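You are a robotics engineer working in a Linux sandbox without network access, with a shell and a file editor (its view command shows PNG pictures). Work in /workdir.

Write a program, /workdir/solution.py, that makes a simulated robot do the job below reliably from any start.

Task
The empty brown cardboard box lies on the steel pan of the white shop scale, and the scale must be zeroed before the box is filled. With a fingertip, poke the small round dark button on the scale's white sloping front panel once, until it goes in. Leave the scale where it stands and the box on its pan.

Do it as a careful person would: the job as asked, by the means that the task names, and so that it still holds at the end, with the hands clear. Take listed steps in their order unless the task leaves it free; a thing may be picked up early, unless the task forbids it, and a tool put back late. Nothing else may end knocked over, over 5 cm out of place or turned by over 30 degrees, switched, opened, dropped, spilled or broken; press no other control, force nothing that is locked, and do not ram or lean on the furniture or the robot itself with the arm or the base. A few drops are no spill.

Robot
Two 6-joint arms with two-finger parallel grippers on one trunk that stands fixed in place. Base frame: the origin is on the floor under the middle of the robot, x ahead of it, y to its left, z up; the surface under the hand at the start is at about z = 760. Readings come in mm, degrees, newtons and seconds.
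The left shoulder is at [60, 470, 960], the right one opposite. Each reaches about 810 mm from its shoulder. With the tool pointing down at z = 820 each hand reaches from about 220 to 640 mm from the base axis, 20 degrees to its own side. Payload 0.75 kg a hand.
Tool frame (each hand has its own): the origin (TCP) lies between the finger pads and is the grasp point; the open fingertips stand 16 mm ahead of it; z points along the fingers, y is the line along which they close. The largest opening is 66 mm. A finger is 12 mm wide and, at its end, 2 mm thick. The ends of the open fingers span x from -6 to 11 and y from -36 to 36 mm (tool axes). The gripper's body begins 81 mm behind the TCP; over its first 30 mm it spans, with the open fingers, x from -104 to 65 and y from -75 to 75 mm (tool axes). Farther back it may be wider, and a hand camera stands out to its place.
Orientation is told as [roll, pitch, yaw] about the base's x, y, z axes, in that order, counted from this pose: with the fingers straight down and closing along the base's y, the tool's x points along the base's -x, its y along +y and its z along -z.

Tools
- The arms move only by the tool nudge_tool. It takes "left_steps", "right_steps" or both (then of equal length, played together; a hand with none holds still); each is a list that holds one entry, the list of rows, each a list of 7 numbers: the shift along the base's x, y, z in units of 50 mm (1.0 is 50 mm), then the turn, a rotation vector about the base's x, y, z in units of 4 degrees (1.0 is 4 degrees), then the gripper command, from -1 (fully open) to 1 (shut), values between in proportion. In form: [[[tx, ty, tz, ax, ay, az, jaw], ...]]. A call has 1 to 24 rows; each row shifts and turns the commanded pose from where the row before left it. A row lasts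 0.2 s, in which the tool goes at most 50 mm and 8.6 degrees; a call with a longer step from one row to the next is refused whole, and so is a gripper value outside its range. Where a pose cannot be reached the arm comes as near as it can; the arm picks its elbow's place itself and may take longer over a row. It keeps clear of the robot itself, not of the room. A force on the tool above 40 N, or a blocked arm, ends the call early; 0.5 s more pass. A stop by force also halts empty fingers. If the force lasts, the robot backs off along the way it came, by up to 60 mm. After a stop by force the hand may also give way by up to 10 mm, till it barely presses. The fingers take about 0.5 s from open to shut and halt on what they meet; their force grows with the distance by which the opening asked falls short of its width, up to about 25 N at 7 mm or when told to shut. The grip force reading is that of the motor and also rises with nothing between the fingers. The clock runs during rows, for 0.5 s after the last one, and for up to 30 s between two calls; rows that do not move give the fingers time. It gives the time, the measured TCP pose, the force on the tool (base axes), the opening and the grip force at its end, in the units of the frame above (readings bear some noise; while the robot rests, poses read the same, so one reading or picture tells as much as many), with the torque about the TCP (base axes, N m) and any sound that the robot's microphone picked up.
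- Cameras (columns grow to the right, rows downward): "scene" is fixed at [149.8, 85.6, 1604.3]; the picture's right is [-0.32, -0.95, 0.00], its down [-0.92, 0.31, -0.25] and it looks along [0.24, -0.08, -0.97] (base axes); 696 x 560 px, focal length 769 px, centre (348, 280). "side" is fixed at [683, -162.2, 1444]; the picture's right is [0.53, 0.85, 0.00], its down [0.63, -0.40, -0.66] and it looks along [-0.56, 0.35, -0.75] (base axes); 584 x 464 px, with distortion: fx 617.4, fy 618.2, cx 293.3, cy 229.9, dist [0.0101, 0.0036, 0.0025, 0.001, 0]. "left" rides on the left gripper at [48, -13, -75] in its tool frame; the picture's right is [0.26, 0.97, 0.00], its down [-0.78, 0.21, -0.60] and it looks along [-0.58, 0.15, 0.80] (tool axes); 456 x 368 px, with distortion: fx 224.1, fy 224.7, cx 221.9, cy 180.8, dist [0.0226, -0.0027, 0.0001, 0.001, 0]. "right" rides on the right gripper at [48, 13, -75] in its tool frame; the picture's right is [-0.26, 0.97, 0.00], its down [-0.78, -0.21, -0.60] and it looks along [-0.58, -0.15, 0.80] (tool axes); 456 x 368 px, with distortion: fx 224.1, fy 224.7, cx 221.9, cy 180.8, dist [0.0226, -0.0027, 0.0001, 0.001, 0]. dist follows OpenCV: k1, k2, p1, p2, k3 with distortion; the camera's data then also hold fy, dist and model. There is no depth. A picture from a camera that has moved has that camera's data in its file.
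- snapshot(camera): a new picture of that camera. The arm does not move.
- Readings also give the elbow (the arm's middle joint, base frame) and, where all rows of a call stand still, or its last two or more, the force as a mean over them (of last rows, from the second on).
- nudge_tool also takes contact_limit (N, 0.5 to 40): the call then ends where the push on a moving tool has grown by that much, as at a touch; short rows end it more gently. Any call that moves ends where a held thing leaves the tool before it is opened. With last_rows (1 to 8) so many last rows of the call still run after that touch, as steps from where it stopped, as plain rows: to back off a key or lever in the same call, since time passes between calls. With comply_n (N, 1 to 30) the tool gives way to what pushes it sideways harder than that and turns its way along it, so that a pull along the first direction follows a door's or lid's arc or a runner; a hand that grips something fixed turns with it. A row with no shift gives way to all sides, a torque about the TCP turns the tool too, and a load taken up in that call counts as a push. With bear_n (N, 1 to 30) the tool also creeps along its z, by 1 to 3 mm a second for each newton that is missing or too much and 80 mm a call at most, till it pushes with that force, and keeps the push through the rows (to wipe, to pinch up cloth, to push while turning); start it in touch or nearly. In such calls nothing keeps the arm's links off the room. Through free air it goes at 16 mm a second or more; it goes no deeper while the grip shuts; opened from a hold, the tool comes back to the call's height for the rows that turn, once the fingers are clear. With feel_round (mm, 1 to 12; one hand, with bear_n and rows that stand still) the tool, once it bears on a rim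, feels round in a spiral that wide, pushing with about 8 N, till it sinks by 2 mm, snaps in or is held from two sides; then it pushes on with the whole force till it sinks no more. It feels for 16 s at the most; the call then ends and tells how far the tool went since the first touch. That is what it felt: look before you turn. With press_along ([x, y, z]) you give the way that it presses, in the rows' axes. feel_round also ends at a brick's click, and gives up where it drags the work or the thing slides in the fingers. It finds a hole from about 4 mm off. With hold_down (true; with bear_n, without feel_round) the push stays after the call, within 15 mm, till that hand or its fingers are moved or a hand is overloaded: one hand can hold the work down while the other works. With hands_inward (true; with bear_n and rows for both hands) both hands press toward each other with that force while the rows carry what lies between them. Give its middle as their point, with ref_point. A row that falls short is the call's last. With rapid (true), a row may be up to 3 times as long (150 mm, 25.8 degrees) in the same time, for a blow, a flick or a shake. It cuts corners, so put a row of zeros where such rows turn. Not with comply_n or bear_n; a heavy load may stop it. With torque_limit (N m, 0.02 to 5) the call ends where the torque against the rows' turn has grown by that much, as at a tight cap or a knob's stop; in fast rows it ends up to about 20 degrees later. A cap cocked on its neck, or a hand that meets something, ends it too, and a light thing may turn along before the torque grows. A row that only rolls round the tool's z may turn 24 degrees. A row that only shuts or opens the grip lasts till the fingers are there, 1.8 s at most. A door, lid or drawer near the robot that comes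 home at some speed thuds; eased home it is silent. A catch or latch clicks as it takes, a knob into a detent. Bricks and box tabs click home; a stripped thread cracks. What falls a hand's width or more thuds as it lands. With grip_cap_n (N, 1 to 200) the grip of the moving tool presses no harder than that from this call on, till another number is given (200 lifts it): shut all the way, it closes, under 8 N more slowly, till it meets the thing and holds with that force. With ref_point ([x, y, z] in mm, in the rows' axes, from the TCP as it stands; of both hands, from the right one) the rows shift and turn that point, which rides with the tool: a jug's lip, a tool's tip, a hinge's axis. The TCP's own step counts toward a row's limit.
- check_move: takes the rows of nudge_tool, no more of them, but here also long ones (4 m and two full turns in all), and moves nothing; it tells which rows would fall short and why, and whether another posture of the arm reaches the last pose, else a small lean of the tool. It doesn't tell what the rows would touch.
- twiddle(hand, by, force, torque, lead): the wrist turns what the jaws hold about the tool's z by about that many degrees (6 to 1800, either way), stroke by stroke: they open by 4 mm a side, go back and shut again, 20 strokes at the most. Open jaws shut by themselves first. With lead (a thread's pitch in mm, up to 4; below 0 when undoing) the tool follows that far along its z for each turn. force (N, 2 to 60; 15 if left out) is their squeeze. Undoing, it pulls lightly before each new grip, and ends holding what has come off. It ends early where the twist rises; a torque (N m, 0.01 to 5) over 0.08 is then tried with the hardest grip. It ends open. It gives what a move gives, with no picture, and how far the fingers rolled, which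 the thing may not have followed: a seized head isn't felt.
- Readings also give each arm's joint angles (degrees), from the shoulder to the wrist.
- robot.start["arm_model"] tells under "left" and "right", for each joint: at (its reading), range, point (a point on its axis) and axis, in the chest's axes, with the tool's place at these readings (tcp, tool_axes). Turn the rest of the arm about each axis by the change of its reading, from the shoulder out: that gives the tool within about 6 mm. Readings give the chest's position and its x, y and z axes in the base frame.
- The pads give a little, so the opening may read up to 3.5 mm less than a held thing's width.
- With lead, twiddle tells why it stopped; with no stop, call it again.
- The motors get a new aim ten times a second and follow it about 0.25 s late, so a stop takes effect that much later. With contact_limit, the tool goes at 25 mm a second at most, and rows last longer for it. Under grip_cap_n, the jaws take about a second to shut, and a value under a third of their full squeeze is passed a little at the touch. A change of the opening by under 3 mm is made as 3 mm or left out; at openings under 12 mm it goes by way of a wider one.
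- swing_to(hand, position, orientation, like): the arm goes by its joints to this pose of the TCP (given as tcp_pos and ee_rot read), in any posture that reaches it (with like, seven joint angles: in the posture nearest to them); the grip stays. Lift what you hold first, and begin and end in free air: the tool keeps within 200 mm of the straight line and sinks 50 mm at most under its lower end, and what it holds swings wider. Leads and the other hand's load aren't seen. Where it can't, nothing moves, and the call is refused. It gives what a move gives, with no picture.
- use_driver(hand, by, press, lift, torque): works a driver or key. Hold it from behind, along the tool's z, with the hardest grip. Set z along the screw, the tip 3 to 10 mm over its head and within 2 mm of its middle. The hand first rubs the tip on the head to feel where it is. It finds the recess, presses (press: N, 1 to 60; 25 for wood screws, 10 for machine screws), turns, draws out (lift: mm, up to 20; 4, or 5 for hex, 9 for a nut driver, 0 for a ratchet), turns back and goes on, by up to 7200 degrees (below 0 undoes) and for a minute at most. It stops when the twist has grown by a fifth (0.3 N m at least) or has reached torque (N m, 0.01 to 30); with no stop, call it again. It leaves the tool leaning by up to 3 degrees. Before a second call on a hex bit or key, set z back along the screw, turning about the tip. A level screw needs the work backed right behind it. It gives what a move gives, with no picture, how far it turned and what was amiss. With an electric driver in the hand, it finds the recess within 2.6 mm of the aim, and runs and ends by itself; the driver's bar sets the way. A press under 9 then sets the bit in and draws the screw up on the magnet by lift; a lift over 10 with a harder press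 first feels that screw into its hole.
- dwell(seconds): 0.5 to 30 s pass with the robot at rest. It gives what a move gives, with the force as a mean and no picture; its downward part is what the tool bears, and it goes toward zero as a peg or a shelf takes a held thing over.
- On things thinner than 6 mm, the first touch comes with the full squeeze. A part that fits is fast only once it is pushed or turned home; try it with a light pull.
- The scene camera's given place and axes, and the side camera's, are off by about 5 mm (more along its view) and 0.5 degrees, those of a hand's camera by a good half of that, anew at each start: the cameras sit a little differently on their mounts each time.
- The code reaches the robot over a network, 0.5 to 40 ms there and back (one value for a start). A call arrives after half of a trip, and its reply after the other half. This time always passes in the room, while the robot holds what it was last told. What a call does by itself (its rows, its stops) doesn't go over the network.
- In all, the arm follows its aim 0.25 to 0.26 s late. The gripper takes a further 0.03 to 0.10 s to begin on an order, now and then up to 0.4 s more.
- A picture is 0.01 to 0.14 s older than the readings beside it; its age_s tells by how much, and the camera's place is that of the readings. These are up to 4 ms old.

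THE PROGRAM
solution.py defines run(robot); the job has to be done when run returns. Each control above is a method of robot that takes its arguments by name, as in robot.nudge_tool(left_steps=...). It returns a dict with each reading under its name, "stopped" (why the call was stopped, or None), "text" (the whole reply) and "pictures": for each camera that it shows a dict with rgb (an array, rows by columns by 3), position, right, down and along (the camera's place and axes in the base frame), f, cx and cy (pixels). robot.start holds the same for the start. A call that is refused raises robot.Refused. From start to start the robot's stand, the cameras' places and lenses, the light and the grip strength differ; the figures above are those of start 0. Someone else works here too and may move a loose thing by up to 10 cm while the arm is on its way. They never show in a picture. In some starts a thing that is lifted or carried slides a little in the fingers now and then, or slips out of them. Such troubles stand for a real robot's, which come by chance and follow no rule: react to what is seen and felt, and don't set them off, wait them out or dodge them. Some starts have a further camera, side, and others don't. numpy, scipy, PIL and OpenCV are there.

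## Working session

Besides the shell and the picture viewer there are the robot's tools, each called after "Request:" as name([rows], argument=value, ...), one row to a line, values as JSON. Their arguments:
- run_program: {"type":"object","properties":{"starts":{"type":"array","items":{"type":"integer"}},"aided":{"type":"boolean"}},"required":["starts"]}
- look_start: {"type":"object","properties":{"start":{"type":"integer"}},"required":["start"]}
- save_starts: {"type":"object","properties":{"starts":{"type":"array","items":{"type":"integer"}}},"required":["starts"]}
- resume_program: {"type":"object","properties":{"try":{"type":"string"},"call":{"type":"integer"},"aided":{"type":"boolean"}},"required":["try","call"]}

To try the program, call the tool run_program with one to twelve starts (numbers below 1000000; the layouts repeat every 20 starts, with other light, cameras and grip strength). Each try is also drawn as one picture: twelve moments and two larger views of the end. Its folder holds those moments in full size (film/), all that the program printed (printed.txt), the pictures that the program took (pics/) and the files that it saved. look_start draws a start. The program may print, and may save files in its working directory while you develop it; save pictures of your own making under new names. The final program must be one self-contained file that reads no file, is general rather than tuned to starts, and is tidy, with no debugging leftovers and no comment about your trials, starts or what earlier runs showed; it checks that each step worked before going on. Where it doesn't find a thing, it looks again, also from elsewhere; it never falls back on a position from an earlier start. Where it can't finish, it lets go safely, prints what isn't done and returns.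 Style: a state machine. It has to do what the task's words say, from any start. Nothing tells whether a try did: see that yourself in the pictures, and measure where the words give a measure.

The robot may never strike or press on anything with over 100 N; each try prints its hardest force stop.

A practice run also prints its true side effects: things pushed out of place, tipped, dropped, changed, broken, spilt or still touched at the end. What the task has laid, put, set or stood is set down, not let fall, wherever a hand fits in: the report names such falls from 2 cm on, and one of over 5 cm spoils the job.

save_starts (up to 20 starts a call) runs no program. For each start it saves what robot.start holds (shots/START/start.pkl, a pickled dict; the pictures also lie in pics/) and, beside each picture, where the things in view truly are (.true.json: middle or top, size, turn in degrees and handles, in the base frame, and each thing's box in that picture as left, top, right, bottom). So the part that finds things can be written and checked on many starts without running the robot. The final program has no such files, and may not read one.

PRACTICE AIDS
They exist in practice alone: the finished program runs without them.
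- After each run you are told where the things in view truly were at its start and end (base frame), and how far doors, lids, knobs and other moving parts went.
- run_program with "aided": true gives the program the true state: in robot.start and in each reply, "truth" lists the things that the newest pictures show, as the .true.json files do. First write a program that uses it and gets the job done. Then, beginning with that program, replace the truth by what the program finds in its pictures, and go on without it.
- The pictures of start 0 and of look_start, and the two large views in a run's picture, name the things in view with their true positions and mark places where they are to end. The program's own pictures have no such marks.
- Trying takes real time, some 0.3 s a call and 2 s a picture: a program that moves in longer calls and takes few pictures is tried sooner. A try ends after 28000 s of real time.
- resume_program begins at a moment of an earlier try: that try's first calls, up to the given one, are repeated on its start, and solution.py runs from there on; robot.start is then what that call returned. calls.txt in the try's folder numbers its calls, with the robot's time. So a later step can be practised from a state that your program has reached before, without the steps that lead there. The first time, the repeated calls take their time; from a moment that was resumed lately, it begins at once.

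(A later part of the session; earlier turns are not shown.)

Request:
run_program(starts=[84101,84102,84103,84104,84105,84106,84107,84108,613337,613340,907215,250981])

```text
start 84101: the program ran to its end; ended at 24 s after 24 calls; force stops 0; side effects: none; picture: runs/017_start84101/film.png
truly, at the start (base frame, mm): shop scale tare button middle [516.0, 20.0, 824.0], slid to -0.0 (shut 0.0, open 2.0); box lid middle [516.0, -434.0, 1129.0], turned to -0.0 degrees (shut 0.0, open 98.0); box lid middle [521.0, -453.0, 1001.0], turned to -0.0 degrees (shut 0.0, open 98.0); box lid middle [690.0, 84.0, 913.0], turned to -0.0 degrees (shut 0.0, open 98.0); box lid middle [518.0, -458.0, 1065.0], turned to -0.0 degrees (shut 0.0, open 98.0); box lid middle [519.0, -444.0, 936.0], turned to -0.0 degrees (shut 0.0, open 98.0); box lid middle [524.0, -422.0, 1194.0], turned to -0.0 degrees (shut 0.0, open 98.0); order box middle [690.0, 81.0, 894.0], turned -90.0 degrees; takeaway box middle [514.0, -458.0, 1046.0], turned 177.0 degrees; shop scale middle [670.0, 80.0, 970.0], turned -90.0 degrees; box lid middle [520.0, -453.0, 872.0], turned to -0.0 degrees (shut 0.0, open 98.0); lid right corner tab middle [677.0, 323.0, 761.0], turned to 0.0 degrees (shut 85.0, open 0.0); lid right corner tab middle [683.0, 318.0, 763.0], turned to 0.0 degrees (shut 85.0, open 0.0); box lid middle [522.0, -446.0, 808.0], turned to -0.0 degrees (shut 0.0, open 98.0)
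truly, at the end (base frame, mm): shop scale tare button middle [516.0, 20.0, 824.0], slid to -0.0 (shut 0.0, open 2.0); box lid middle [516.0, -434.0, 1129.0], turned to -0.0 degrees (shut 0.0, open 98.0); box lid middle [524.0, -422.0, 1194.0], turned to -0.0 degrees (shut 0.0, open 98.0); box lid middle [518.0, -458.0, 1065.0], turned to -0.0 degrees (shut 0.0, open 98.0); box lid middle [521.0, -453.0, 1001.0], turned to -0.0 degrees (shut 0.0, open 98.0); box lid middle [519.0, -444.0, 936.0], turned to -0.0 degrees (shut 0.0, open 98.0)
truly, parts that move: shop scale tare button slides from 0 (shut) to 2 (open) mm: -0 at the start, -0 to 2 on the way, -0 at the end; box lid turns from 0 (shut) to 98 (open) degrees: -0 at the start, -0 to -0 on the way, -0 at the end; box lid turns from 0 (shut) to 98 (open) degrees: -0 at the start, -0 to -0 on the way, -0 at the end; box lid turns from 0 (shut) to 98 (open) degrees: -0 at the start, -0 to -0 on the way, -0 at the end; box lid turns from 0 (shut) to 98 (open) degrees: -0 at the start, -0 to -0 on the way, -0 at the end; box lid turns from 0 (shut) to 98 (open) degrees: -0 at the start, -0 to -0 on the way, -0 at the end; box lid turns from 0 (shut) to 98 (open) degrees: -0 at the start, -0 to -0 on the way, -0 at the end; box lid turns from 0 (shut) to 98 (open) degrees: -0 at the start, -0 to -0 on the way, -0 at the end
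Done: the button was poked and the display reads 0.

start 84102: the program ran to its end; ended at 24 s after 25 calls; force stops 0; side effects: none; picture: runs/017_start84102/film.png
truly, at the start (base frame, mm): shop scale tare button middle [466.0, 20.0, 824.0], slid to -0.0 (shut 0.0, open 2.0); box lid middle [466.0, -434.0, 1129.0], turned to -0.0 degrees (shut 0.0, open 98.0); takeaway box middle [462.0, -434.0, 1111.0], turned 176.0 degrees; takeaway box middle [463.0, -427.0, 1175.0], turned 177.0 degrees; box lid middle [470.0, -453.0, 1001.0], turned to -0.0 degrees (shut 0.0, open 98.0); box lid middle [468.0, -458.0, 1065.0], turned to -0.0 degrees (shut 0.0, open 98.0); box lid middle [467.0, -427.0, 1194.0], turned to -0.0 degrees (shut 0.0, open 98.0); box lid middle [469.0, -444.0, 936.0], turned to -0.0 degrees (shut 0.0, open 98.0); takeaway box middle [464.0, -458.0, 1046.0], turned 177.0 degrees; box lid middle [640.0, 84.0, 913.0], turned to -0.0 degrees (shut 0.0, open 98.0); takeaway box middle [466.0, -453.0, 982.0], turned 176.0 degrees; takeaway box middle [465.0, -444.0, 918.0], turned 177.0 degrees; box lid middle [470.0, -453.0, 872.0], turned to -0.0 degrees (shut 0.0, open 98.0); shop scale middle [620.0, 80.0, 970.0], turned -90.0 degrees; takeaway box middle [466.0, -453.0, 853.0], turned 178.0 degrees; box lid middle [472.0, -446.0, 808.0], turned to -0.0 degrees (shut 0.0, open 98.0)
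truly, at the end (base frame, mm): shop scale tare button middle [466.0, 20.0, 824.0], slid to -0.0 (shut 0.0, open 2.0); box lid middle [466.0, -434.0, 1129.0], turned to -0.0 degrees (shut 0.0, open 98.0); takeaway box middle [462.0, -434.0, 1111.0], turned 176.0 degrees; box lid middle [467.0, -427.0, 1194.0], turned to -0.0 degrees (shut 0.0, open 98.0); takeaway box middle [463.0, -427.0, 1175.0], turned 177.0 degrees; box lid middle [468.0, -458.0, 1065.0], turned to -0.0 degrees (shut 0.0, open 98.0); box lid middle [470.0, -453.0, 1001.0], turned to -0.0 degrees (shut 0.0, open 98.0); takeaway box middle [464.0, -458.0, 1046.0], turned 177.0 degrees; box lid middle [469.0, -444.0, 936.0], turned to -0.0 degrees (shut 0.0, open 98.0); takeaway box middle [466.0, -453.0, 982.0], turned 176.0 degrees; takeaway box middle [465.0, -444.0, 918.0], turned 177.0 degrees; box lid middle [470.0, -453.0, 872.0], turned to -0.0 degrees (shut 0.0, open 98.0)
truly, parts that move: shop scale tare button slides from 0 (shut) to 2 (open) mm: -0 at the start, -0 to 2 on the way, -0 at the end; box lid turns from 0 (shut) to 98 (open) degrees: -0 at the start, -0 to -0 on the way, -0 at the end; box lid turns from 0 (shut) to 98 (open) degrees: -0 at the start, -0 to -0 on the way, -0 at the end; box lid turns from 0 (shut) to 98 (open) degrees: -0 at the start, -0 to -0 on the way, -0 at the end; box lid turns from 0 (shut) to 98 (open) degrees: -0 at the start, -0 to -0 on the way, -0 at the end; box lid turns from 0 (shut) to 98 (open) degrees: -0 at the start, -0 to -0 on the way, -0 at the end; box lid turns from 0 (shut) to 98 (open) degrees: -0 at the start, -0 to -0 on the way, -0 at the end; box lid turns from 0 (shut) to 98 (open) degrees: -0 at the start, -0 to -0 on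 the way, -0 at the end
Done: the button was poked and the display reads 0.

start 84103: the program ran to its end; ended at 22 s after 24 calls; force stops 0; side effects: none; picture: runs/017_start84103/film.png
truly, at the start (base frame, mm): shop scale tare button middle [416.0, 20.0, 824.0], slid to -0.0 (shut 0.0, open 2.0); box lid middle [590.0, 84.0, 913.0], turned to -0.0 degrees (shut 0.0, open 98.0); order box middle [590.0, 81.0, 894.0], turned -90.0 degrees; shop scale middle [570.0, 80.0, 970.0], turned -90.0 degrees; box lid middle [416.0, -434.0, 1129.0], turned to -0.0 degrees (shut 0.0, open 98.0); takeaway box middle [413.0, -434.0, 1111.0], turned 176.0 degrees; takeaway box middle [414.0, -427.0, 1175.0], turned 177.0 degrees; box lid middle [418.0, -427.0, 1194.0], turned to -0.0 degrees (shut 0.0, open 98.0); box lid middle [421.0, -453.0, 1001.0], turned to -0.0 degrees (shut 0.0, open 98.0); box lid middle [418.0, -458.0, 1065.0], turned to -0.0 degrees (shut 0.0, open 98.0); box lid middle [419.0, -444.0, 936.0], turned to -0.0 degrees (shut 0.0, open 98.0); takeaway box middle [415.0, -458.0, 1046.0], turned 177.0 degrees; takeaway box middle [416.0, -444.0, 918.0], turned 177.0 degrees; lid right corner tab middle [577.0, 323.0, 761.0], turned to 0.0 degrees (shut 85.0, open 0.0); lid right corner tab middle [583.0, 318.0, 763.0], turned to 0.0 degrees (shut 85.0, open 0.0); box lid middle [420.0, -453.0, 872.0], turned to -0.0 degrees (shut 0.0, open 98.0)
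truly, at the end (base frame, mm): shop scale tare button middle [416.0, 20.0, 824.0], slid to -0.0 (shut 0.0, open 2.0); box lid middle [416.0, -434.0, 1129.0], turned to -0.0 degrees (shut 0.0, open 98.0); takeaway box middle [413.0, -434.0, 1111.0], turned 176.0 degrees; box lid middle [418.0, -427.0, 1194.0], turned to -0.0 degrees (shut 0.0, open 98.0); takeaway box middle [414.0, -427.0, 1175.0], turned 177.0 degrees; box lid middle [418.0, -458.0, 1065.0], turned to -0.0 degrees (shut 0.0, open 98.0); box lid middle [421.0, -453.0, 1001.0], turned to -0.0 degrees (shut 0.0, open 98.0); takeaway box middle [415.0, -458.0, 1046.0], turned 177.0 degrees; box lid middle [419.0, -444.0, 936.0], turned to -0.0 degrees (shut 0.0, open 98.0); takeaway box middle [416.0, -444.0, 918.0], turned 177.0 degrees; box lid middle [420.0, -453.0, 872.0], turned to -0.0 degrees (shut 0.0, open 98.0); box lid middle [590.0, 84.0, 913.0], turned to -0.0 degrees (shut 0.0, open 98.0); box lid middle [422.0, -446.0, 808.0], turned to -0.0 degrees (shut 0.0, open 98.0); order box middle [590.0, 80.0, 894.0], turned -90.0 degrees
truly, parts that move: shop scale tare button slides from 0 (shut) to 2 (open) mm: -0 at the start, -0 to 2 on the way, -0 at the end; box lid turns from 0 (shut) to 98 (open) degrees: -0 at the start, -0 to -0 on the way, -0 at the end; box lid turns from 0 (shut) to 98 (open) degrees: -0 at the start, -0 to -0 on the way, -0 at the end; box lid turns from 0 (shut) to 98 (open) degrees: -0 at the start, -0 to -0 on the way, -0 at the end; box lid turns from 0 (shut) to 98 (open) degrees: -0 at the start, -0 to -0 on the way, -0 at the end; box lid turns from 0 (shut) to 98 (open) degrees: -0 at the start, -0 to -0 on the way, -0 at the end; box lid turns from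 0 (shut) to 98 (open) degrees: -0 at the start, -0 to -0 on the way, -0 at the end; lid right corner tab turns from 85 (shut) to 0 (open) degrees: 0 at the start, 0 to 0 on the way, 0 at the end
Done: the button was poked and the display reads 0.

start 84104: the program ran to its end; ended at 23 s after 24 calls; force stops 0; side effects: none; picture: runs/017_start84104/film.png
truly, at the start (base frame, mm): shop scale tare button middle [516.0, 20.0, 824.0], slid to -0.0 (shut 0.0, open 2.0); box lid middle [690.0, 84.0, 913.0], turned to -0.0 degrees (shut 0.0, open 98.0); order box middle [690.0, 81.0, 894.0], turned -90.0 degrees; shop scale middle [670.0, 80.0, 970.0], turned -90.0 degrees; box lid middle [516.0, -434.0, 1129.0], turned to -0.0 degrees (shut 0.0, open 98.0); box lid middle [518.0, -427.0, 1194.0], turned to -0.0 degrees (shut 0.0, open 98.0); takeaway box middle [513.0, -434.0, 1111.0], turned 176.0 degrees; takeaway box middle [514.0, -427.0, 1175.0], turned 177.0 degrees; box lid middle [518.0, -458.0, 1065.0], turned to -0.0 degrees (shut 0.0, open 98.0); lid right corner tab middle [677.0, 323.0, 761.0], turned to 0.0 degrees (shut 85.0, open 0.0); box lid middle [521.0, -453.0, 1001.0], turned to -0.0 degrees (shut 0.0, open 98.0); lid right corner tab middle [683.0, 318.0, 763.0], turned to 0.0 degrees (shut 85.0, open 0.0)
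truly, at the end (base frame, mm): shop scale tare button middle [516.0, 20.0, 824.0], slid to -0.0 (shut 0.0, open 2.0); box lid middle [516.0, -434.0, 1129.0], turned to -0.0 degrees (shut 0.0, open 98.0); box lid middle [518.0, -427.0, 1194.0], turned to -0.0 degrees (shut 0.0, open 98.0); takeaway box middle [513.0, -434.0, 1111.0], turned 176.0 degrees; takeaway box middle [514.0, -427.0, 1175.0], turned 177.0 degrees; box lid middle [518.0, -458.0, 1065.0], turned to -0.0 degrees (shut 0.0, open 98.0); box lid middle [521.0, -453.0, 1001.0], turned to -0.0 degrees (shut 0.0, open 98.0)
truly, parts that move: shop scale tare button slides from 0 (shut) to 2 (open) mm: -0 at the start, -0 to 2 on the way, -0 at the end; box lid turns from 0 (shut) to 98 (open) degrees: -0 at the start, -0 to -0 on the way, -0 at the end; box lid turns from 0 (shut) to 98 (open) degrees: -0 at the start, -0 to -0 on the way, -0 at the end; box lid turns from 0 (shut) to 98 (open) degrees: -0 at the start, -0 to -0 on the way, -0 at the end; box lid turns from 0 (shut) to 98 (open) degrees: -0 at the start, -0 to -0 on the way, -0 at the end; lid right corner tab turns from 85 (shut) to 0 (open) degrees: 0 at the start, 0 to 0 on the way, 0 at the end; box lid turns from 0 (shut) to 98 (open) degrees: -0 at the start, -0 to -0 on the way, -0 at the end; lid right corner tab turns from 85 (shut) to 0 (open) degrees: 0 at the start, 0 to 0 on the way, 0 at the end
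Done: the button was poked and the display reads 0.

start 84105: the program ran to its end; ended at 25 s after 25 calls; force stops 0; side effects: none; picture: runs/017_start84105/film.png
truly, at the start (base frame, mm): shop scale tare button middle [466.0, 20.0, 824.0], slid to -0.0 (shut 0.0, open 2.0); box lid middle [470.0, -432.0, 1129.0], turned to -0.0 degrees (shut 0.0, open 98.0); box lid middle [471.0, -453.0, 1001.0], turned to -0.0 degrees (shut 0.0, open 98.0); box lid middle [469.0, -444.0, 936.0], turned to -0.0 degrees (shut 0.0, open 98.0); box lid middle [468.0, -458.0, 1065.0], turned to -0.0 degrees (shut 0.0, open 98.0); takeaway box middle [466.0, -444.0, 918.0], turned 177.0 degrees; box lid middle [640.0, 84.0, 913.0], turned to -0.0 degrees (shut 0.0, open 98.0); box lid middle [470.0, -453.0, 872.0], turned to -0.0 degrees (shut 0.0, open 98.0); order box middle [640.0, 81.0, 894.0], turned -90.0 degrees; shop scale middle [620.0, 80.0, 970.0], turned -90.0 degrees; takeaway box middle [467.0, -453.0, 853.0], turned 178.0 degrees; box lid middle [472.0, -446.0, 808.0], turned to -0.0 degrees (shut 0.0, open 98.0)
truly, at the end (base frame, mm): shop scale tare button middle [466.0, 20.0, 824.0], slid to -0.0 (shut 0.0, open 2.0); box lid middle [470.0, -432.0, 1129.0], turned to -0.0 degrees (shut 0.0, open 98.0); box lid middle [468.0, -458.0, 1065.0], turned to -0.0 degrees (shut 0.0, open 98.0); box lid middle [471.0, -453.0, 1001.0], turned to -0.0 degrees (shut 0.0, open 98.0); box lid middle [469.0, -444.0, 936.0], turned to -0.0 degrees (shut 0.0, open 98.0); box lid middle [470.0, -453.0, 872.0], turned to -0.0 degrees (shut 0.0, open 98.0)
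truly, parts that move: shop scale tare button slides from 0 (shut) to 2 (open) mm: -0 at the start, -0 to 2 on the way, -0 at the end; box lid turns from 0 (shut) to 98 (open) degrees: -0 at the start, -0 to -0 on the way, -0 at the end; box lid turns from 0 (shut) to 98 (open) degrees: -0 at the start, -0 to -0 on the way, -0 at the end; box lid turns from 0 (shut) to 98 (open) degrees: -0 at the start, -0 to -0 on the way, -0 at the end; box lid turns from 0 (shut) to 98 (open) degrees: -0 at the start, -0 to -0 on the way, -0 at the end; box lid turns from 0 (shut) to 98 (open) degrees: -0 at the start, -0 to -0 on the way, -0 at the end; box lid turns from 0 (shut) to 98 (open) degrees: -0 at the start, -0 to -0 on the way, -0 at the end; box lid turns from 0 (shut) to 98 (open) degrees: -0 at the start, -0 to -0 on the way, -0 at the end
Done: the button was poked and the display reads 0.

start 84106: the program ran to its end; ended at 22 s after 23 calls; force stops 0; side effects: none; picture: runs/017_start84106/film.png
truly, at the start (base frame, mm): shop scale tare button middle [416.0, 20.0, 824.0], slid to -0.0 (shut 0.0, open 2.0); box lid middle [590.0, 84.0, 913.0], turned to -0.0 degrees (shut 0.0, open 98.0); order box middle [590.0, 81.0, 894.0], turned -90.0 degrees; takeaway box middle [413.0, -434.0, 1111.0], turned 176.0 degrees; box lid middle [419.0, -444.0, 936.0], turned to -0.0 degrees (shut 0.0, open 98.0); box lid middle [421.0, -453.0, 1001.0], turned to -0.0 degrees (shut 0.0, open 98.0); box lid middle [416.0, -434.0, 1129.0], turned to -0.0 degrees (shut 0.0, open 98.0); shop scale middle [570.0, 80.0, 970.0], turned -90.0 degrees; takeaway box middle [417.0, -453.0, 982.0], turned 176.0 degrees; box lid middle [418.0, -458.0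, 1065.0], turned to -0.0 degrees (shut 0.0, open 98.0); takeaway box middle [415.0, -458.0, 1046.0], turned 177.0 degrees; takeaway box middle [416.0, -444.0, 918.0], turned 177.0 degrees; box lid middle [420.0, -453.0, 872.0], turned to -0.0 degrees (shut 0.0, open 98.0); takeaway box middle [417.0, -453.0, 853.0], turned 178.0 degrees; box lid middle [422.0, -446.0, 808.0], turned to -0.0 degrees (shut 0.0, open 98.0); takeaway box middle [418.0, -446.0, 789.0], turned 176.0 degrees
truly, at the end (base frame, mm): shop scale tare button middle [416.0, 20.0, 824.0], slid to -0.0 (shut 0.0, open 2.0); box lid middle [416.0, -434.0, 1129.0], turned to -0.0 degrees (shut 0.0, open 98.0); takeaway box middle [413.0, -434.0, 1111.0], turned 176.0 degrees; box lid middle [418.0, -458.0, 1065.0], turned to -0.0 degrees (shut 0.0, open 98.0); box lid middle [421.0, -453.0, 1001.0], turned to -0.0 degrees (shut 0.0, open 98.0); takeaway box middle [415.0, -458.0, 1046.0], turned 177.0 degrees; box lid middle [419.0, -444.0, 936.0], turned to -0.0 degrees (shut 0.0, open 98.0); takeaway box middle [417.0, -453.0, 982.0], turned 176.0 degrees; takeaway box middle [416.0, -444.0, 918.0], turned 177.0 degrees; box lid middle [420.0, -453.0, 872.0], turned to -0.0 degrees (shut 0.0, open 98.0); box lid middle [590.0, 84.0, 913.0], turned to -0.0 degrees (shut 0.0, open 98.0); takeaway box middle [417.0, -453.0, 853.0], turned 178.0 degrees; box lid middle [422.0, -446.0, 808.0], turned to -0.0 degrees (shut 0.0, open 98.0); order box middle [590.0, 80.0, 894.0], turned -90.0 degrees
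truly, parts that move: shop scale tare button slides from 0 (shut) to 2 (open) mm: -0 at the start, -0 to 2 on the way, -0 at the end; box lid turns from 0 (shut) to 98 (open) degrees: -0 at the start, -0 to -0 on the way, -0 at the end; box lid turns from 0 (shut) to 98 (open) degrees: -0 at the start, -0 to -0 on the way, -0 at the end; box lid turns from 0 (shut) to 98 (open) degrees: -0 at the start, -0 to -0 on the way, -0 at the end; box lid turns from 0 (shut) to 98 (open) degrees: -0 at the start, -0 to -0 on the way, -0 at the end; box lid turns from 0 (shut) to 98 (open) degrees: -0 at the start, -0 to -0 on the way, -0 at the end; box lid turns from 0 (shut) to 98 (open) degrees: -0 at the start, -0 to -0 on the way, -0 at the end; box lid turns from 0 (shut) to 98 (open) degrees: -0 at the start, -0 to -0 on the way, -0 at the end
Done: the button was poked and the display reads 0.

start 84107: the simulator could not run this start; take another

start 84108: the simulator could not run this start; take another

start 613337: the program ran to its end; ended at 24 s after 24 calls; force stops 0; side effects: none; picture: runs/017_start613337/film.png
truly, at the start (base frame, mm): shop scale tare button middle [466.0, 20.0, 824.0], slid to -0.0 (shut 0.0, open 2.0); box lid middle [640.0, 84.0, 913.0], turned to -0.0 degrees (shut 0.0, open 98.0); order box middle [640.0, 81.0, 894.0], turned -90.0 degrees; takeaway box middle [463.0, -434.0, 1111.0], turned 176.0 degrees; box lid middle [466.0, -434.0, 1129.0], turned to -0.0 degrees (shut 0.0, open 98.0); box lid middle [469.0, -444.0, 936.0], turned to -0.0 degrees (shut 0.0, open 98.0); box lid middle [471.0, -453.0, 1001.0], turned to -0.0 degrees (shut 0.0, open 98.0); shop scale middle [620.0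, 80.0, 970.0], turned -90.0 degrees; box lid middle [468.0, -458.0, 1065.0], turned to -0.0 degrees (shut 0.0, open 98.0); takeaway box middle [464.0, -427.0, 1175.0], turned 177.0 degrees; takeaway box middle [466.0, -444.0, 918.0], turned 177.0 degrees; box lid middle [468.0, -427.0, 1194.0], turned to -0.0 degrees (shut 0.0, open 98.0); box lid middle [470.0, -453.0, 872.0], turned to -0.0 degrees (shut 0.0, open 98.0); takeaway box middle [467.0, -453.0, 853.0], turned 178.0 degrees; lid right corner tab middle [627.0, 323.0, 761.0], turned to 0.0 degrees (shut 85.0, open 0.0); lid right corner tab middle [633.0, 318.0, 763.0], turned to 0.0 degrees (shut 85.0, open 0.0)
truly, at the end (base frame, mm): shop scale tare button middle [466.0, 20.0, 824.0], slid to -0.0 (shut 0.0, open 2.0); box lid middle [466.0, -434.0, 1129.0], turned to -0.0 degrees (shut 0.0, open 98.0); takeaway box middle [463.0, -434.0, 1111.0], turned 176.0 degrees; box lid middle [468.0, -427.0, 1194.0], turned to -0.0 degrees (shut 0.0, open 98.0); takeaway box middle [464.0, -427.0, 1175.0], turned 177.0 degrees; box lid middle [468.0, -458.0, 1065.0], turned to -0.0 degrees (shut 0.0, open 98.0); box lid middle [471.0, -453.0, 1001.0], turned to -0.0 degrees (shut 0.0, open 98.0); box lid middle [469.0, -444.0, 936.0], turned to -0.0 degrees (shut 0.0, open 98.0); box lid middle [470.0, -453.0, 872.0], turned to -0.0 degrees (shut 0.0, open 98.0)
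truly, parts that move: shop scale tare button slides from 0 (shut) to 2 (open) mm: -0 at the start, -0 to 2 on the way, -0 at the end; box lid turns from 0 (shut) to 98 (open) degrees: -0 at the start, -0 to -0 on the way, -0 at the end; box lid turns from 0 (shut) to 98 (open) degrees: -0 at the start, -0 to -0 on the way, -0 at the end; box lid turns from 0 (shut) to 98 (open) degrees: -0 at the start, -0 to -0 on the way, -0 at the end; box lid turns from 0 (shut) to 98 (open) degrees: -0 at the start, -0 to -0 on the way, -0 at the end; box lid turns from 0 (shut) to 98 (open) degrees: -0 at the start, -0 to -0 on the way, -0 at the end; box lid turns from 0 (shut) to 98 (open) degrees: -0 at the start, -0 to -0 on the way, -0 at the end; box lid turns from 0 (shut) to 98 (open) degrees: -0 at the start, -0 to -0 on the way, -0 at the end
Done: the button was poked and the display reads 0.

start 613340: the program ran to its end; ended at 25 s after 25 calls; force stops 0; side effects: none; picture: runs/017_start613340/film.png
truly, at the start (base frame, mm): shop scale tare button middle [416.0, 20.0, 824.0], slid to -0.0 (shut 0.0, open 2.0); box lid middle [590.0, 84.0, 913.0], turned to -0.0 degrees (shut 0.0, open 98.0); order box middle [590.0, 81.0, 894.0], turned -90.0 degrees; shop scale middle [570.0, 80.0, 970.0], turned -90.0 degrees; lid right corner tab middle [583.0, 318.0, 763.0], turned to 0.0 degrees (shut 85.0, open 0.0); lid right corner tab middle [577.0, 323.0, 761.0], turned to 0.0 degrees (shut 85.0, open 0.0); box lid middle [419.0, -444.0, 936.0], turned to -0.0 degrees (shut 0.0, open 98.0); box lid middle [421.0, -453.0, 1001.0], turned to -0.0 degrees (shut 0.0, open 98.0); takeaway box middle [417.0, -453.0, 982.0], turned 176.0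 degrees; takeaway box middle [416.0, -444.0, 918.0], turned 177.0 degrees; box lid middle [420.0, -453.0, 872.0], turned to -0.0 degrees (shut 0.0, open 98.0); lid right flap middle [583.0, 454.0, 763.0], turned to 0.0 degrees (shut 73.0, open 0.0); lid right flap middle [578.0, 459.0, 761.0], turned to 0.0 degrees (shut 73.0, open 0.0); takeaway box middle [417.0, -453.0, 853.0], turned 178.0 degrees; box lid middle [422.0, -446.0, 808.0], turned to -0.0 degrees (shut 0.0, open 98.0); lid front flap middle [722.0, 321.0, 761.0], turned to 0.0 degrees (shut 74.0, open 0.0)
truly, at the end (base frame, mm): shop scale tare button middle [416.0, 20.0, 824.0], slid to -0.0 (shut 0.0, open 2.0); box lid middle [416.0, -434.0, 1129.0], turned to -0.0 degrees (shut 0.0, open 98.0); box lid middle [418.0, -458.0, 1065.0], turned to -0.0 degrees (shut 0.0, open 98.0); box lid middle [421.0, -453.0, 1001.0], turned to -0.0 degrees (shut 0.0, open 98.0); box lid middle [419.0, -444.0, 936.0], turned to -0.0 degrees (shut 0.0, open 98.0); box lid middle [420.0, -453.0, 872.0], turned to -0.0 degrees (shut 0.0, open 98.0); box lid middle [590.0, 84.0, 913.0], turned to -0.0 degrees (shut 0.0, open 98.0); box lid middle [422.0, -446.0, 808.0], turned to -0.0 degrees (shut 0.0, open 98.0); order box middle [590.0, 80.0, 894.0], turned -90.0 degrees
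truly, parts that move: shop scale tare button slides from 0 (shut) to 2 (open) mm: -0 at the start, -0 to 2 on the way, -0 at the end; box lid turns from 0 (shut) to 98 (open) degrees: -0 at the start, -0 to -0 on the way, -0 at the end; lid right corner tab turns from 85 (shut) to 0 (open) degrees: 0 at the start, 0 to 0 on the way, 0 at the end; lid right corner tab turns from 85 (shut) to 0 (open) degrees: 0 at the start, 0 to 0 on the way, 0 at the end; box lid turns from 0 (shut) to 98 (open) degrees: -0 at the start, -0 to -0 on the way, -0 at the end; box lid turns from 0 (shut) to 98 (open) degrees: -0 at the start, -0 to -0 on the way, -0 at the end; box lid turns from 0 (shut) to 98 (open) degrees: -0 at the start, -0 to -0 on the way, -0 at the end; lid right flap turns from 73 (shut) to 0 (open) degrees: 0 at the start, 0 to 0 on the way, 0 at the end
Done: the button was poked and the display reads 0.

start 907215: the program ran to its end; ended at 24 s after 24 calls; force stops 0; side effects: none; picture: runs/017_start907215/film.png
truly, at the start (base frame, mm): shop scale tare button middle [466.0, 20.0, 824.0], slid to -0.0 (shut 0.0, open 2.0); box lid middle [640.0, 84.0, 913.0], turned to -0.0 degrees (shut 0.0, open 98.0); order box middle [640.0, 80.0, 894.0], turned -90.0 degrees; shop scale middle [620.0, 80.0, 970.0], turned -90.0 degrees; box lid middle [469.0, -444.0, 936.0], turned to -0.0 degrees (shut 0.0, open 98.0); box lid middle [470.0, -453.0, 1001.0], turned to -0.0 degrees (shut 0.0, open 98.0); takeaway box middle [465.0, -444.0, 918.0], turned 177.0 degrees; box lid middle [470.0, -453.0, 872.0], turned to -0.0 degrees (shut 0.0, open 98.0); takeaway box middle [466.0, -453.0, 853.0], turned 178.0 degrees; box lid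 middle [472.0, -446.0, 808.0], turned to -0.0 degrees (shut 0.0, open 98.0); takeaway box middle [468.0, -446.0, 789.0], turned 176.0 degrees; lid right corner tab middle [633.0, 318.0, 763.0], turned to 0.0 degrees (shut 85.0, open 0.0)
truly, at the end (base frame, mm): shop scale tare button middle [466.0, 20.0, 824.0], slid to -0.0 (shut 0.0, open 2.0); box lid middle [466.0, -434.0, 1129.0], turned to -0.0 degrees (shut 0.0, open 98.0); takeaway box middle [462.0, -434.0, 1111.0], turned 176.0 degrees; box lid middle [468.0, -458.0, 1065.0], turned to -0.0 degrees (shut 0.0, open 98.0); box lid middle [470.0, -453.0, 1001.0], turned to -0.0 degrees (shut 0.0, open 98.0); box lid middle [469.0, -444.0, 936.0], turned to -0.0 degrees (shut 0.0, open 98.0); box lid middle [470.0, -453.0, 872.0], turned to -0.0 degrees (shut 0.0, open 98.0)
truly, parts that move: shop scale tare button slides from 0 (shut) to 2 (open) mm: -0 at the start, -0 to 2 on the way, -0 at the end; box lid turns from 0 (shut) to 98 (open) degrees: -0 at the start, -0 to -0 on the way, -0 at the end; box lid turns from 0 (shut) to 98 (open) degrees: -0 at the start, -0 to -0 on the way, -0 at the end; box lid turns from 0 (shut) to 98 (open) degrees: -0 at the start, -0 to -0 on the way, -0 at the end; box lid turns from 0 (shut) to 98 (open) degrees: -0 at the start, -0 to -0 on the way, -0 at the end; box lid turns from 0 (shut) to 98 (open) degrees: -0 at the start, -0 to -0 on the way, -0 at the end; lid right corner tab turns from 85 (shut) to 0 (open) degrees: 0 at the start, 0 to 0 on the way, 0 at the end; lid right corner tab turns from 85 (shut) to 0 (open) degrees: 0 at the start, 0 to 0 on the way, 0 at the end
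Done: the button was poked and the display reads 0.

start 250981: the simulator could not run this start; take another
```

Request:
run_program(starts=[140772,358113,499926,777004])

```text
start 140772: the program ran to its end; ended at 25 s after 25 calls; force stops 0; side effects: none; picture: runs/018_start140772/film.png
truly, at the start (base frame, mm): shop scale tare button middle [466.0, 20.0, 824.0], slid to -0.0 (shut 0.0, open 2.0); box lid middle [640.0, 84.0, 913.0], turned to -0.0 degrees (shut 0.0, open 98.0); order box middle [640.0, 80.0, 894.0], turned -90.0 degrees; shop scale middle [620.0, 80.0, 970.0], turned -90.0 degrees; box lid middle [469.0, -444.0, 936.0], turned to -0.0 degrees (shut 0.0, open 98.0); box lid middle [470.0, -453.0, 1001.0], turned to -0.0 degrees (shut 0.0, open 98.0); takeaway box middle [465.0, -444.0, 918.0], turned 177.0 degrees; box lid middle [470.0, -453.0, 872.0], turned to -0.0 degrees (shut 0.0, open 98.0); takeaway box middle [466.0, -453.0, 853.0], turned 178.0 degrees; lid right corner tab middle [627.0, 323.0, 761.0], turned to 0.0 degrees (shut 85.0, open 0.0); lid right corner tab middle [633.0, 318.0, 763.0], turned to 0.0 degrees (shut 85.0, open 0.0); box lid middle [472.0, -446.0, 808.0], turned to -0.0 degrees (shut 0.0, open 98.0); box lid middle [467.0, -427.0, 1194.0], turned to -0.0 degrees (shut 0.0, open 98.0); takeaway box middle [468.0, -446.0, 789.0], turned 176.0 degrees; lid right flap middle [633.0, 454.0, 763.0], turned to 0.0 degrees (shut 73.0, open 0.0); lid right flap middle [628.0, 459.0, 761.0], turned to 0.0 degrees (shut 73.0, open 0.0)
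truly, at the end (base frame, mm): shop scale tare button middle [466.0, 20.0, 824.0], slid to -0.0 (shut 0.0, open 2.0); box lid middle [466.0, -434.0, 1129.0], turned to -0.0 degrees (shut 0.0, open 98.0); takeaway box middle [462.0, -434.0, 1111.0], turned 176.0 degrees; box lid middle [467.0, -427.0, 1194.0], turned to -0.0 degrees (shut 0.0, open 98.0); box lid middle [468.0, -458.0, 1065.0], turned to -0.0 degrees (shut 0.0, open 98.0); box lid middle [470.0, -453.0, 1001.0], turned to -0.0 degrees (shut 0.0, open 98.0); box lid middle [469.0, -444.0, 936.0], turned to -0.0 degrees (shut 0.0, open 98.0)
truly, parts that move: shop scale tare button slides from 0 (shut) to 2 (open) mm: -0 at the start, -0 to 2 on the way, -0 at the end; box lid turns from 0 (shut) to 98 (open) degrees: -0 at the start, -0 to -0 on the way, -0 at the end; box lid turns from 0 (shut) to 98 (open) degrees: -0 at the start, -0 to -0 on the way, -0 at the end; box lid turns from 0 (shut) to 98 (open) degrees: -0 at the start, -0 to -0 on the way, -0 at the end; box lid turns from 0 (shut) to 98 (open) degrees: -0 at the start, -0 to -0 on the way, -0 at the end; lid right corner tab turns from 85 (shut) to 0 (open) degrees: 0 at the start, 0 to 0 on the way, 0 at the end; lid right corner tab turns from 85 (shut) to 0 (open) degrees: 0 at the start, 0 to 0 on the way, 0 at the end; box lid turns from 0 (shut) to 98 (open) degrees: -0 at the start, -0 to -0 on the way, -0 at the end
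Done: the button was poked and the display reads 0.

start 358113: the program ran to its end; ended at 25 s after 26 calls; force stops 0; side effects: none; picture: runs/018_start358113/film.png
truly, at the start (base frame, mm): shop scale tare button middle [466.0, 20.0, 824.0], slid to -0.0 (shut 0.0, open 2.0); box lid middle [640.0, 84.0, 913.0], turned to -0.0 degrees (shut 0.0, open 98.0); order box middle [640.0, 80.0, 894.0], turned -90.0 degrees; shop scale middle [620.0, 80.0, 970.0], turned -90.0 degrees; box lid middle [466.0, -434.0, 1129.0], turned to -0.0 degrees (shut 0.0, open 98.0); box lid middle [470.0, -453.0, 1001.0], turned to -0.0 degrees (shut 0.0, open 98.0); box lid middle [469.0, -444.0, 936.0], turned to -0.0 degrees (shut 0.0, open 98.0); box lid middle [468.0, -458.0, 1065.0], turned to -0.0 degrees (shut 0.0, open 98.0); box lid middle [467.0, -427.0, 1194.0], turned to -0.0 degrees (shut 0.0, open 98.0); takeaway box middle [465.0, -444.0, 918.0], turned 177.0 degrees; box lid middle [470.0, -453.0, 872.0], turned to -0.0 degrees (shut 0.0, open 98.0); lid right corner tab middle [627.0, 323.0, 761.0], turned to 0.0 degrees (shut 85.0, open 0.0); lid right corner tab middle [633.0, 318.0, 763.0], turned to 0.0 degrees (shut 85.0, open 0.0); takeaway box middle [466.0, -453.0, 853.0], turned 178.0 degrees; box lid middle [472.0, -446.0, 808.0], turned to -0.0 degrees (shut 0.0, open 98.0)
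truly, at the end (base frame, mm): shop scale tare button middle [466.0, 20.0, 824.0], slid to -0.0 (shut 0.0, open 2.0); box lid middle [466.0, -434.0, 1129.0], turned to -0.0 degrees (shut 0.0, open 98.0); box lid middle [467.0, -427.0, 1194.0], turned to -0.0 degrees (shut 0.0, open 98.0); box lid middle [468.0, -458.0, 1065.0], turned to -0.0 degrees (shut 0.0, open 98.0); box lid middle [470.0, -453.0, 1001.0], turned to -0.0 degrees (shut 0.0, open 98.0); box lid middle [469.0, -444.0, 936.0], turned to -0.0 degrees (shut 0.0, open 98.0); box lid middle [470.0, -453.0, 872.0], turned to -0.0 degrees (shut 0.0, open 98.0)
truly, parts that move: shop scale tare button slides from 0 (shut) to 2 (open) mm: -0 at the start, -0 to 2 on the way, -0 at the end; box lid turns from 0 (shut) to 98 (open) degrees: -0 at the start, -0 to -0 on the way, -0 at the end; box lid turns from 0 (shut) to 98 (open) degrees: -0 at the start, -0 to -0 on the way, -0 at the end; box lid turns from 0 (shut) to 98 (open) degrees: -0 at the start, -0 to -0 on the way, -0 at the end; box lid turns from 0 (shut) to 98 (open) degrees: -0 at the start, -0 to -0 on the way, -0 at the end; box lid turns from 0 (shut) to 98 (open) degrees: -0 at the start, -0 to -0 on the way, -0 at the end; box lid turns from 0 (shut) to 98 (open) degrees: -0 at the start, -0 to -0 on the way, -0 at the end; box lid turns from 0 (shut) to 98 (open) degrees: -0 at the start, -0 to -0 on the way, -0 at the end
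Done: the button was poked and the display reads 0.

start 499926: the program ran to its end; ended at 22 s after 23 calls; force stops 0; side effects: none; picture: runs/018_start499926/film.png
truly, at the start (base frame, mm): shop scale tare button middle [416.0, 20.0, 824.0], slid to -0.0 (shut 0.0, open 2.0); box lid middle [590.0, 84.0, 913.0], turned to -0.0 degrees (shut 0.0, open 98.0); order box middle [590.0, 81.0, 894.0], turned -90.0 degrees; shop scale middle [570.0, 80.0, 970.0], turned -90.0 degrees; box lid middle [419.0, -444.0, 936.0], turned to -0.0 degrees (shut 0.0, open 98.0); takeaway box middle [413.0, -434.0, 1111.0], turned 176.0 degrees; box lid middle [421.0, -453.0, 1001.0], turned to -0.0 degrees (shut 0.0, open 98.0); box lid middle [416.0, -434.0, 1129.0], turned to -0.0 degrees (shut 0.0, open 98.0); takeaway box middle [417.0, -453.0, 982.0], turned 176.0 degrees; takeaway box middle [416.0, -444.0, 918.0], turned 177.0 degrees; takeaway box middle [415.0, -458.0, 1046.0], turned 177.0 degrees; box lid middle [418.0, -458.0, 1065.0], turned to -0.0 degrees (shut 0.0, open 98.0); takeaway box middle [414.0, -427.0, 1175.0], turned 177.0 degrees; box lid middle [420.0, -453.0, 872.0], turned to -0.0 degrees (shut 0.0, open 98.0); box lid middle [418.0, -427.0, 1194.0], turned to -0.0 degrees (shut 0.0, open 98.0); takeaway box middle [417.0, -453.0, 853.0], turned 178.0 degrees
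truly, at the end (base frame, mm): shop scale tare button middle [416.0, 20.0, 824.0], slid to -0.0 (shut 0.0, open 2.0); box lid middle [416.0, -434.0, 1129.0], turned to -0.0 degrees (shut 0.0, open 98.0); takeaway box middle [413.0, -434.0, 1111.0], turned 176.0 degrees; box lid middle [418.0, -427.0, 1194.0], turned to -0.0 degrees (shut 0.0, open 98.0); takeaway box middle [414.0, -427.0, 1175.0], turned 177.0 degrees; box lid middle [418.0, -458.0, 1065.0], turned to -0.0 degrees (shut 0.0, open 98.0); box lid middle [421.0, -453.0, 1001.0], turned to -0.0 degrees (shut 0.0, open 98.0); takeaway box middle [415.0, -458.0, 1046.0], turned 177.0 degrees; box lid middle [419.0, -444.0, 936.0], turned to -0.0 degrees (shut 0.0, open 98.0); takeaway box middle [417.0, -453.0, 982.0], turned 176.0 degrees; takeaway box middle [416.0, -444.0, 918.0], turned 177.0 degrees; box lid middle [420.0, -453.0, 872.0], turned to -0.0 degrees (shut 0.0, open 98.0); box lid middle [590.0, 84.0, 913.0], turned to -0.0 degrees (shut 0.0, open 98.0); takeaway box middle [417.0, -453.0, 853.0], turned 178.0 degrees; box lid middle [422.0, -446.0, 808.0], turned to -0.0 degrees (shut 0.0, open 98.0); order box middle [590.0, 80.0, 894.0], turned -90.0 degrees
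truly, parts that move: shop scale tare button slides from 0 (shut) to 2 (open) mm: -0 at the start, -0 to 2 on the way, -0 at the end; box lid turns from 0 (shut) to 98 (open) degrees: -0 at the start, -0 to -0 on the way, -0 at the end; box lid turns from 0 (shut) to 98 (open) degrees: -0 at the start, -0 to -0 on the way, -0 at the end; box lid turns from 0 (shut) to 98 (open) degrees: -0 at the start, -0 to -0 on the way, -0 at the end; box lid turns from 0 (shut) to 98 (open) degrees: -0 at the start, -0 to -0 on the way, -0 at the end; box lid turns from 0 (shut) to 98 (open) degrees: -0 at the start, -0 to -0 on the way, -0 at the end; box lid turns from 0 (shut) to 98 (open) degrees: -0 at the start, -0 to -0 on the way, -0 at the end; box lid turns from 0 (shut) to 98 (open) degrees: -0 at the start, -0 to -0 on the way, -0 at the end
Done: the button was poked and the display reads 0.

start 777004: the program ran to its end; ended at 24 s after 25 calls; force stops 0; side effects: none; picture: runs/018_start777004/film.png
truly, at the start (base frame, mm): shop scale tare button middle [516.0, 20.0, 824.0], slid to -0.0 (shut 0.0, open 2.0); box lid middle [516.0, -434.0, 1129.0], turned to -0.0 degrees (shut 0.0, open 98.0); box lid middle [521.0, -453.0, 1001.0], turned to -0.0 degrees (shut 0.0, open 98.0); box lid middle [519.0, -444.0, 936.0], turned to -0.0 degrees (shut 0.0, open 98.0); box lid middle [518.0, -427.0, 1194.0], turned to -0.0 degrees (shut 0.0, open 98.0); box lid middle [690.0, 84.0, 913.0], turned to -0.0 degrees (shut 0.0, open 98.0); box lid middle [520.0, -453.0, 872.0], turned to -0.0 degrees (shut 0.0, open 98.0); order box middle [690.0, 81.0, 894.0], turned -90.0 degrees; shop scale middle [670.0, 80.0, 970.0], turned -90.0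 degrees
truly, at the end (base frame, mm): shop scale tare button middle [516.0, 20.0, 824.0], slid to -0.0 (shut 0.0, open 2.0); box lid middle [516.0, -434.0, 1129.0], turned to -0.0 degrees (shut 0.0, open 98.0); box lid middle [518.0, -427.0, 1194.0], turned to -0.0 degrees (shut 0.0, open 98.0); box lid middle [518.0, -458.0, 1065.0], turned to -0.0 degrees (shut 0.0, open 98.0); box lid middle [521.0, -453.0, 1001.0], turned to -0.0 degrees (shut 0.0, open 98.0); box lid middle [519.0, -444.0, 936.0], turned to -0.0 degrees (shut 0.0, open 98.0)
truly, parts that move: shop scale tare button slides from 0 (shut) to 2 (open) mm: -0 at the start, -0 to 2 on the way, -0 at the end; box lid turns from 0 (shut) to 98 (open) degrees: -0 at the start, -0 to -0 on the way, -0 at the end; box lid turns from 0 (shut) to 98 (open) degrees: -0 at the start, -0 to -0 on the way, -0 at the end; box lid turns from 0 (shut) to 98 (open) degrees: -0 at the start, -0 to -0 on the way, -0 at the end; box lid turns from 0 (shut) to 98 (open) degrees: -0 at the start, -0 to -0 on the way, -0 at the end; box lid turns from 0 (shut) to 98 (open) degrees: -0 at the start, -0 to -0 on the way, -0 at the end; box lid turns from 0 (shut) to 98 (open) degrees: -0 at the start, -0 to -0 on the way, -0 at the end; lid right corner tab turns from 85 (shut) to 0 (open) degrees: 0 at the start, 0 to 0 on the way, 0 at the end
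Done: the button was poked and the display reads 0.
```

```bash
cd /workdir && python3 - <<'E'
import glob,cv2,numpy as np
T=[]
for d in sorted(glob.glob('runs/01[678]_start*')):
    fs=[f for f in sorted(glob.glob(d+'/pics/*_left.png')+glob.glob(d+'/pics/*_right.png')) if '/000_' not in f]
    if not fs: continue
    film=sorted(glob.glob(d+'/film/*'))
    sc=[f for f in film if 'scene' in f] or film
    a=cv2.resize(cv2.imread(sc[-1]),(200,160),interpolation=cv2.INTER_AREA)
    b=cv2.resize(cv2.imread(fs[-1])[190:280,150:240],(160,160),interpolation=cv2.INTER_CUBIC)[::-1,::-1]
    t=np.hstack([a,b]).copy();cv2.putText(t,d[14:],(203,14),0,0.5,(0,0,255),1);T.append(t)
print(len(T))
while len(T)%4:T.append(T[0]*0)
cv2.imwrite('v/a.png',np.vstack([np.hstack(T[i:i+4]) for i in range(0,len(T),4)]))
E
cmp solution.py final.py && cmp solution.py runs/018_start777004/solution.py && cmp solution.py runs/016_start31009/solution.py && echo same; grep -n "#" solution.py
```

```text
14
same
15:# The robot
19:TIP = np.array([2.5, 0.0, 16.0])          # middle of the shut fingertips, tool frame
20:TIP_CORNER = np.array([8.5, 0.0, 16.0])   # their corner that faces the hand's camera
21:REST = np.array([200.0, 180.0, 1080.0])   # left hand drawn back over the robot's own deck
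25:# The scale
29:# The poke
30:LEANS = ((20, 0), (0, 0), (30, 6), (38, 12))   # turn away from the shoulder, added tilt
32:LOOKS = ((80.0, 30.0), (58.0, 12.0), (42.0, 10.0))   # gap, and how far off the last look may be
38:DISPLAY_POSTS = ((-20, 40, 55), (-20, 40, 55), (30, 70, 60), (-70, 0, 60))   # ahead, aside, tilt
52:# ---------------------------------------------------------------- seeing
289:# ---------------------------------------------------------------- moving
336:# ---------------------------------------------------------------- the job
359:        self.arm = None           # the arm that pokes
360:        self.axes = None          # its tool's axes for the poke
361:        self.button = None        # the button's place as last seen
364:        self.lead = np.zeros(3)   # how far the command has to run ahead of the soft arm
365:        self.close_in = False     # the fingertips are near the panel
366:        self.poked = False        # a poke was made and its result is still to be read
386:    # Helpers
423:    # States
479:                seen = track_button(view, self.button, 70)   # glare can wash out part of the rim
528:            self.advance(self.arm.aim + POKE_STEP / 2 * along, POKE_STEP)   # right down to its stop
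```

View /workdir/v/a.png

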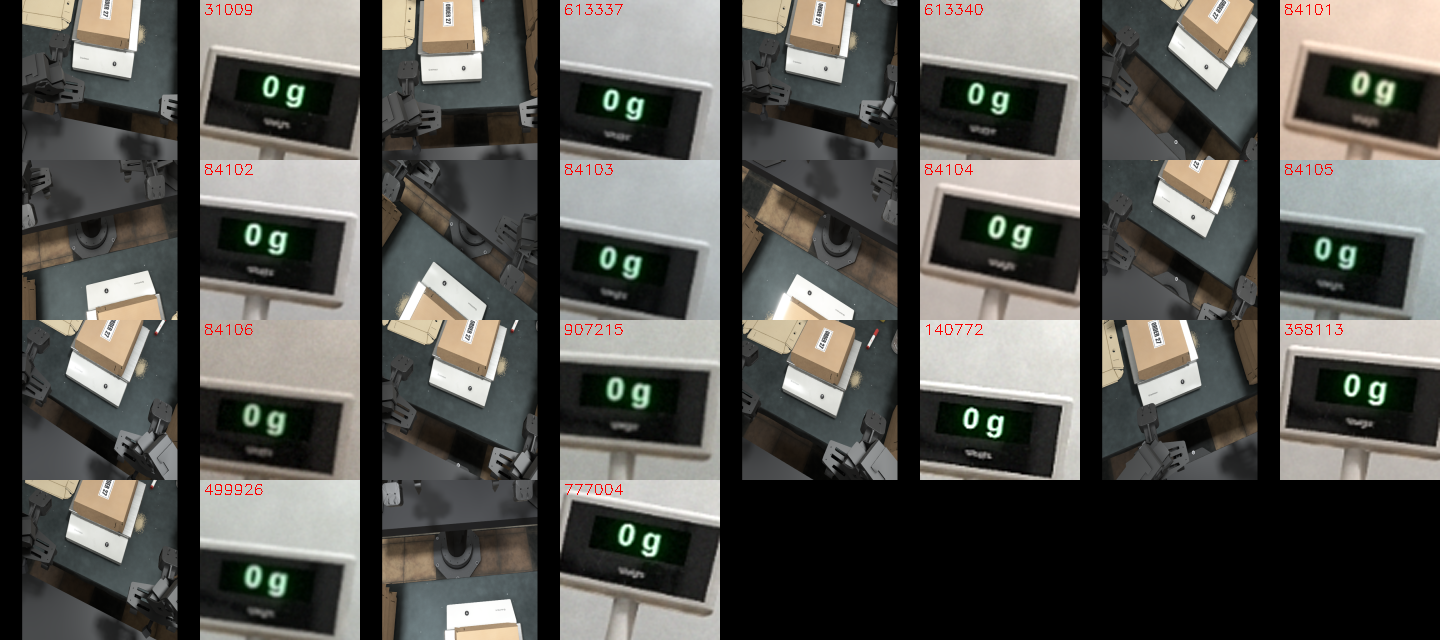

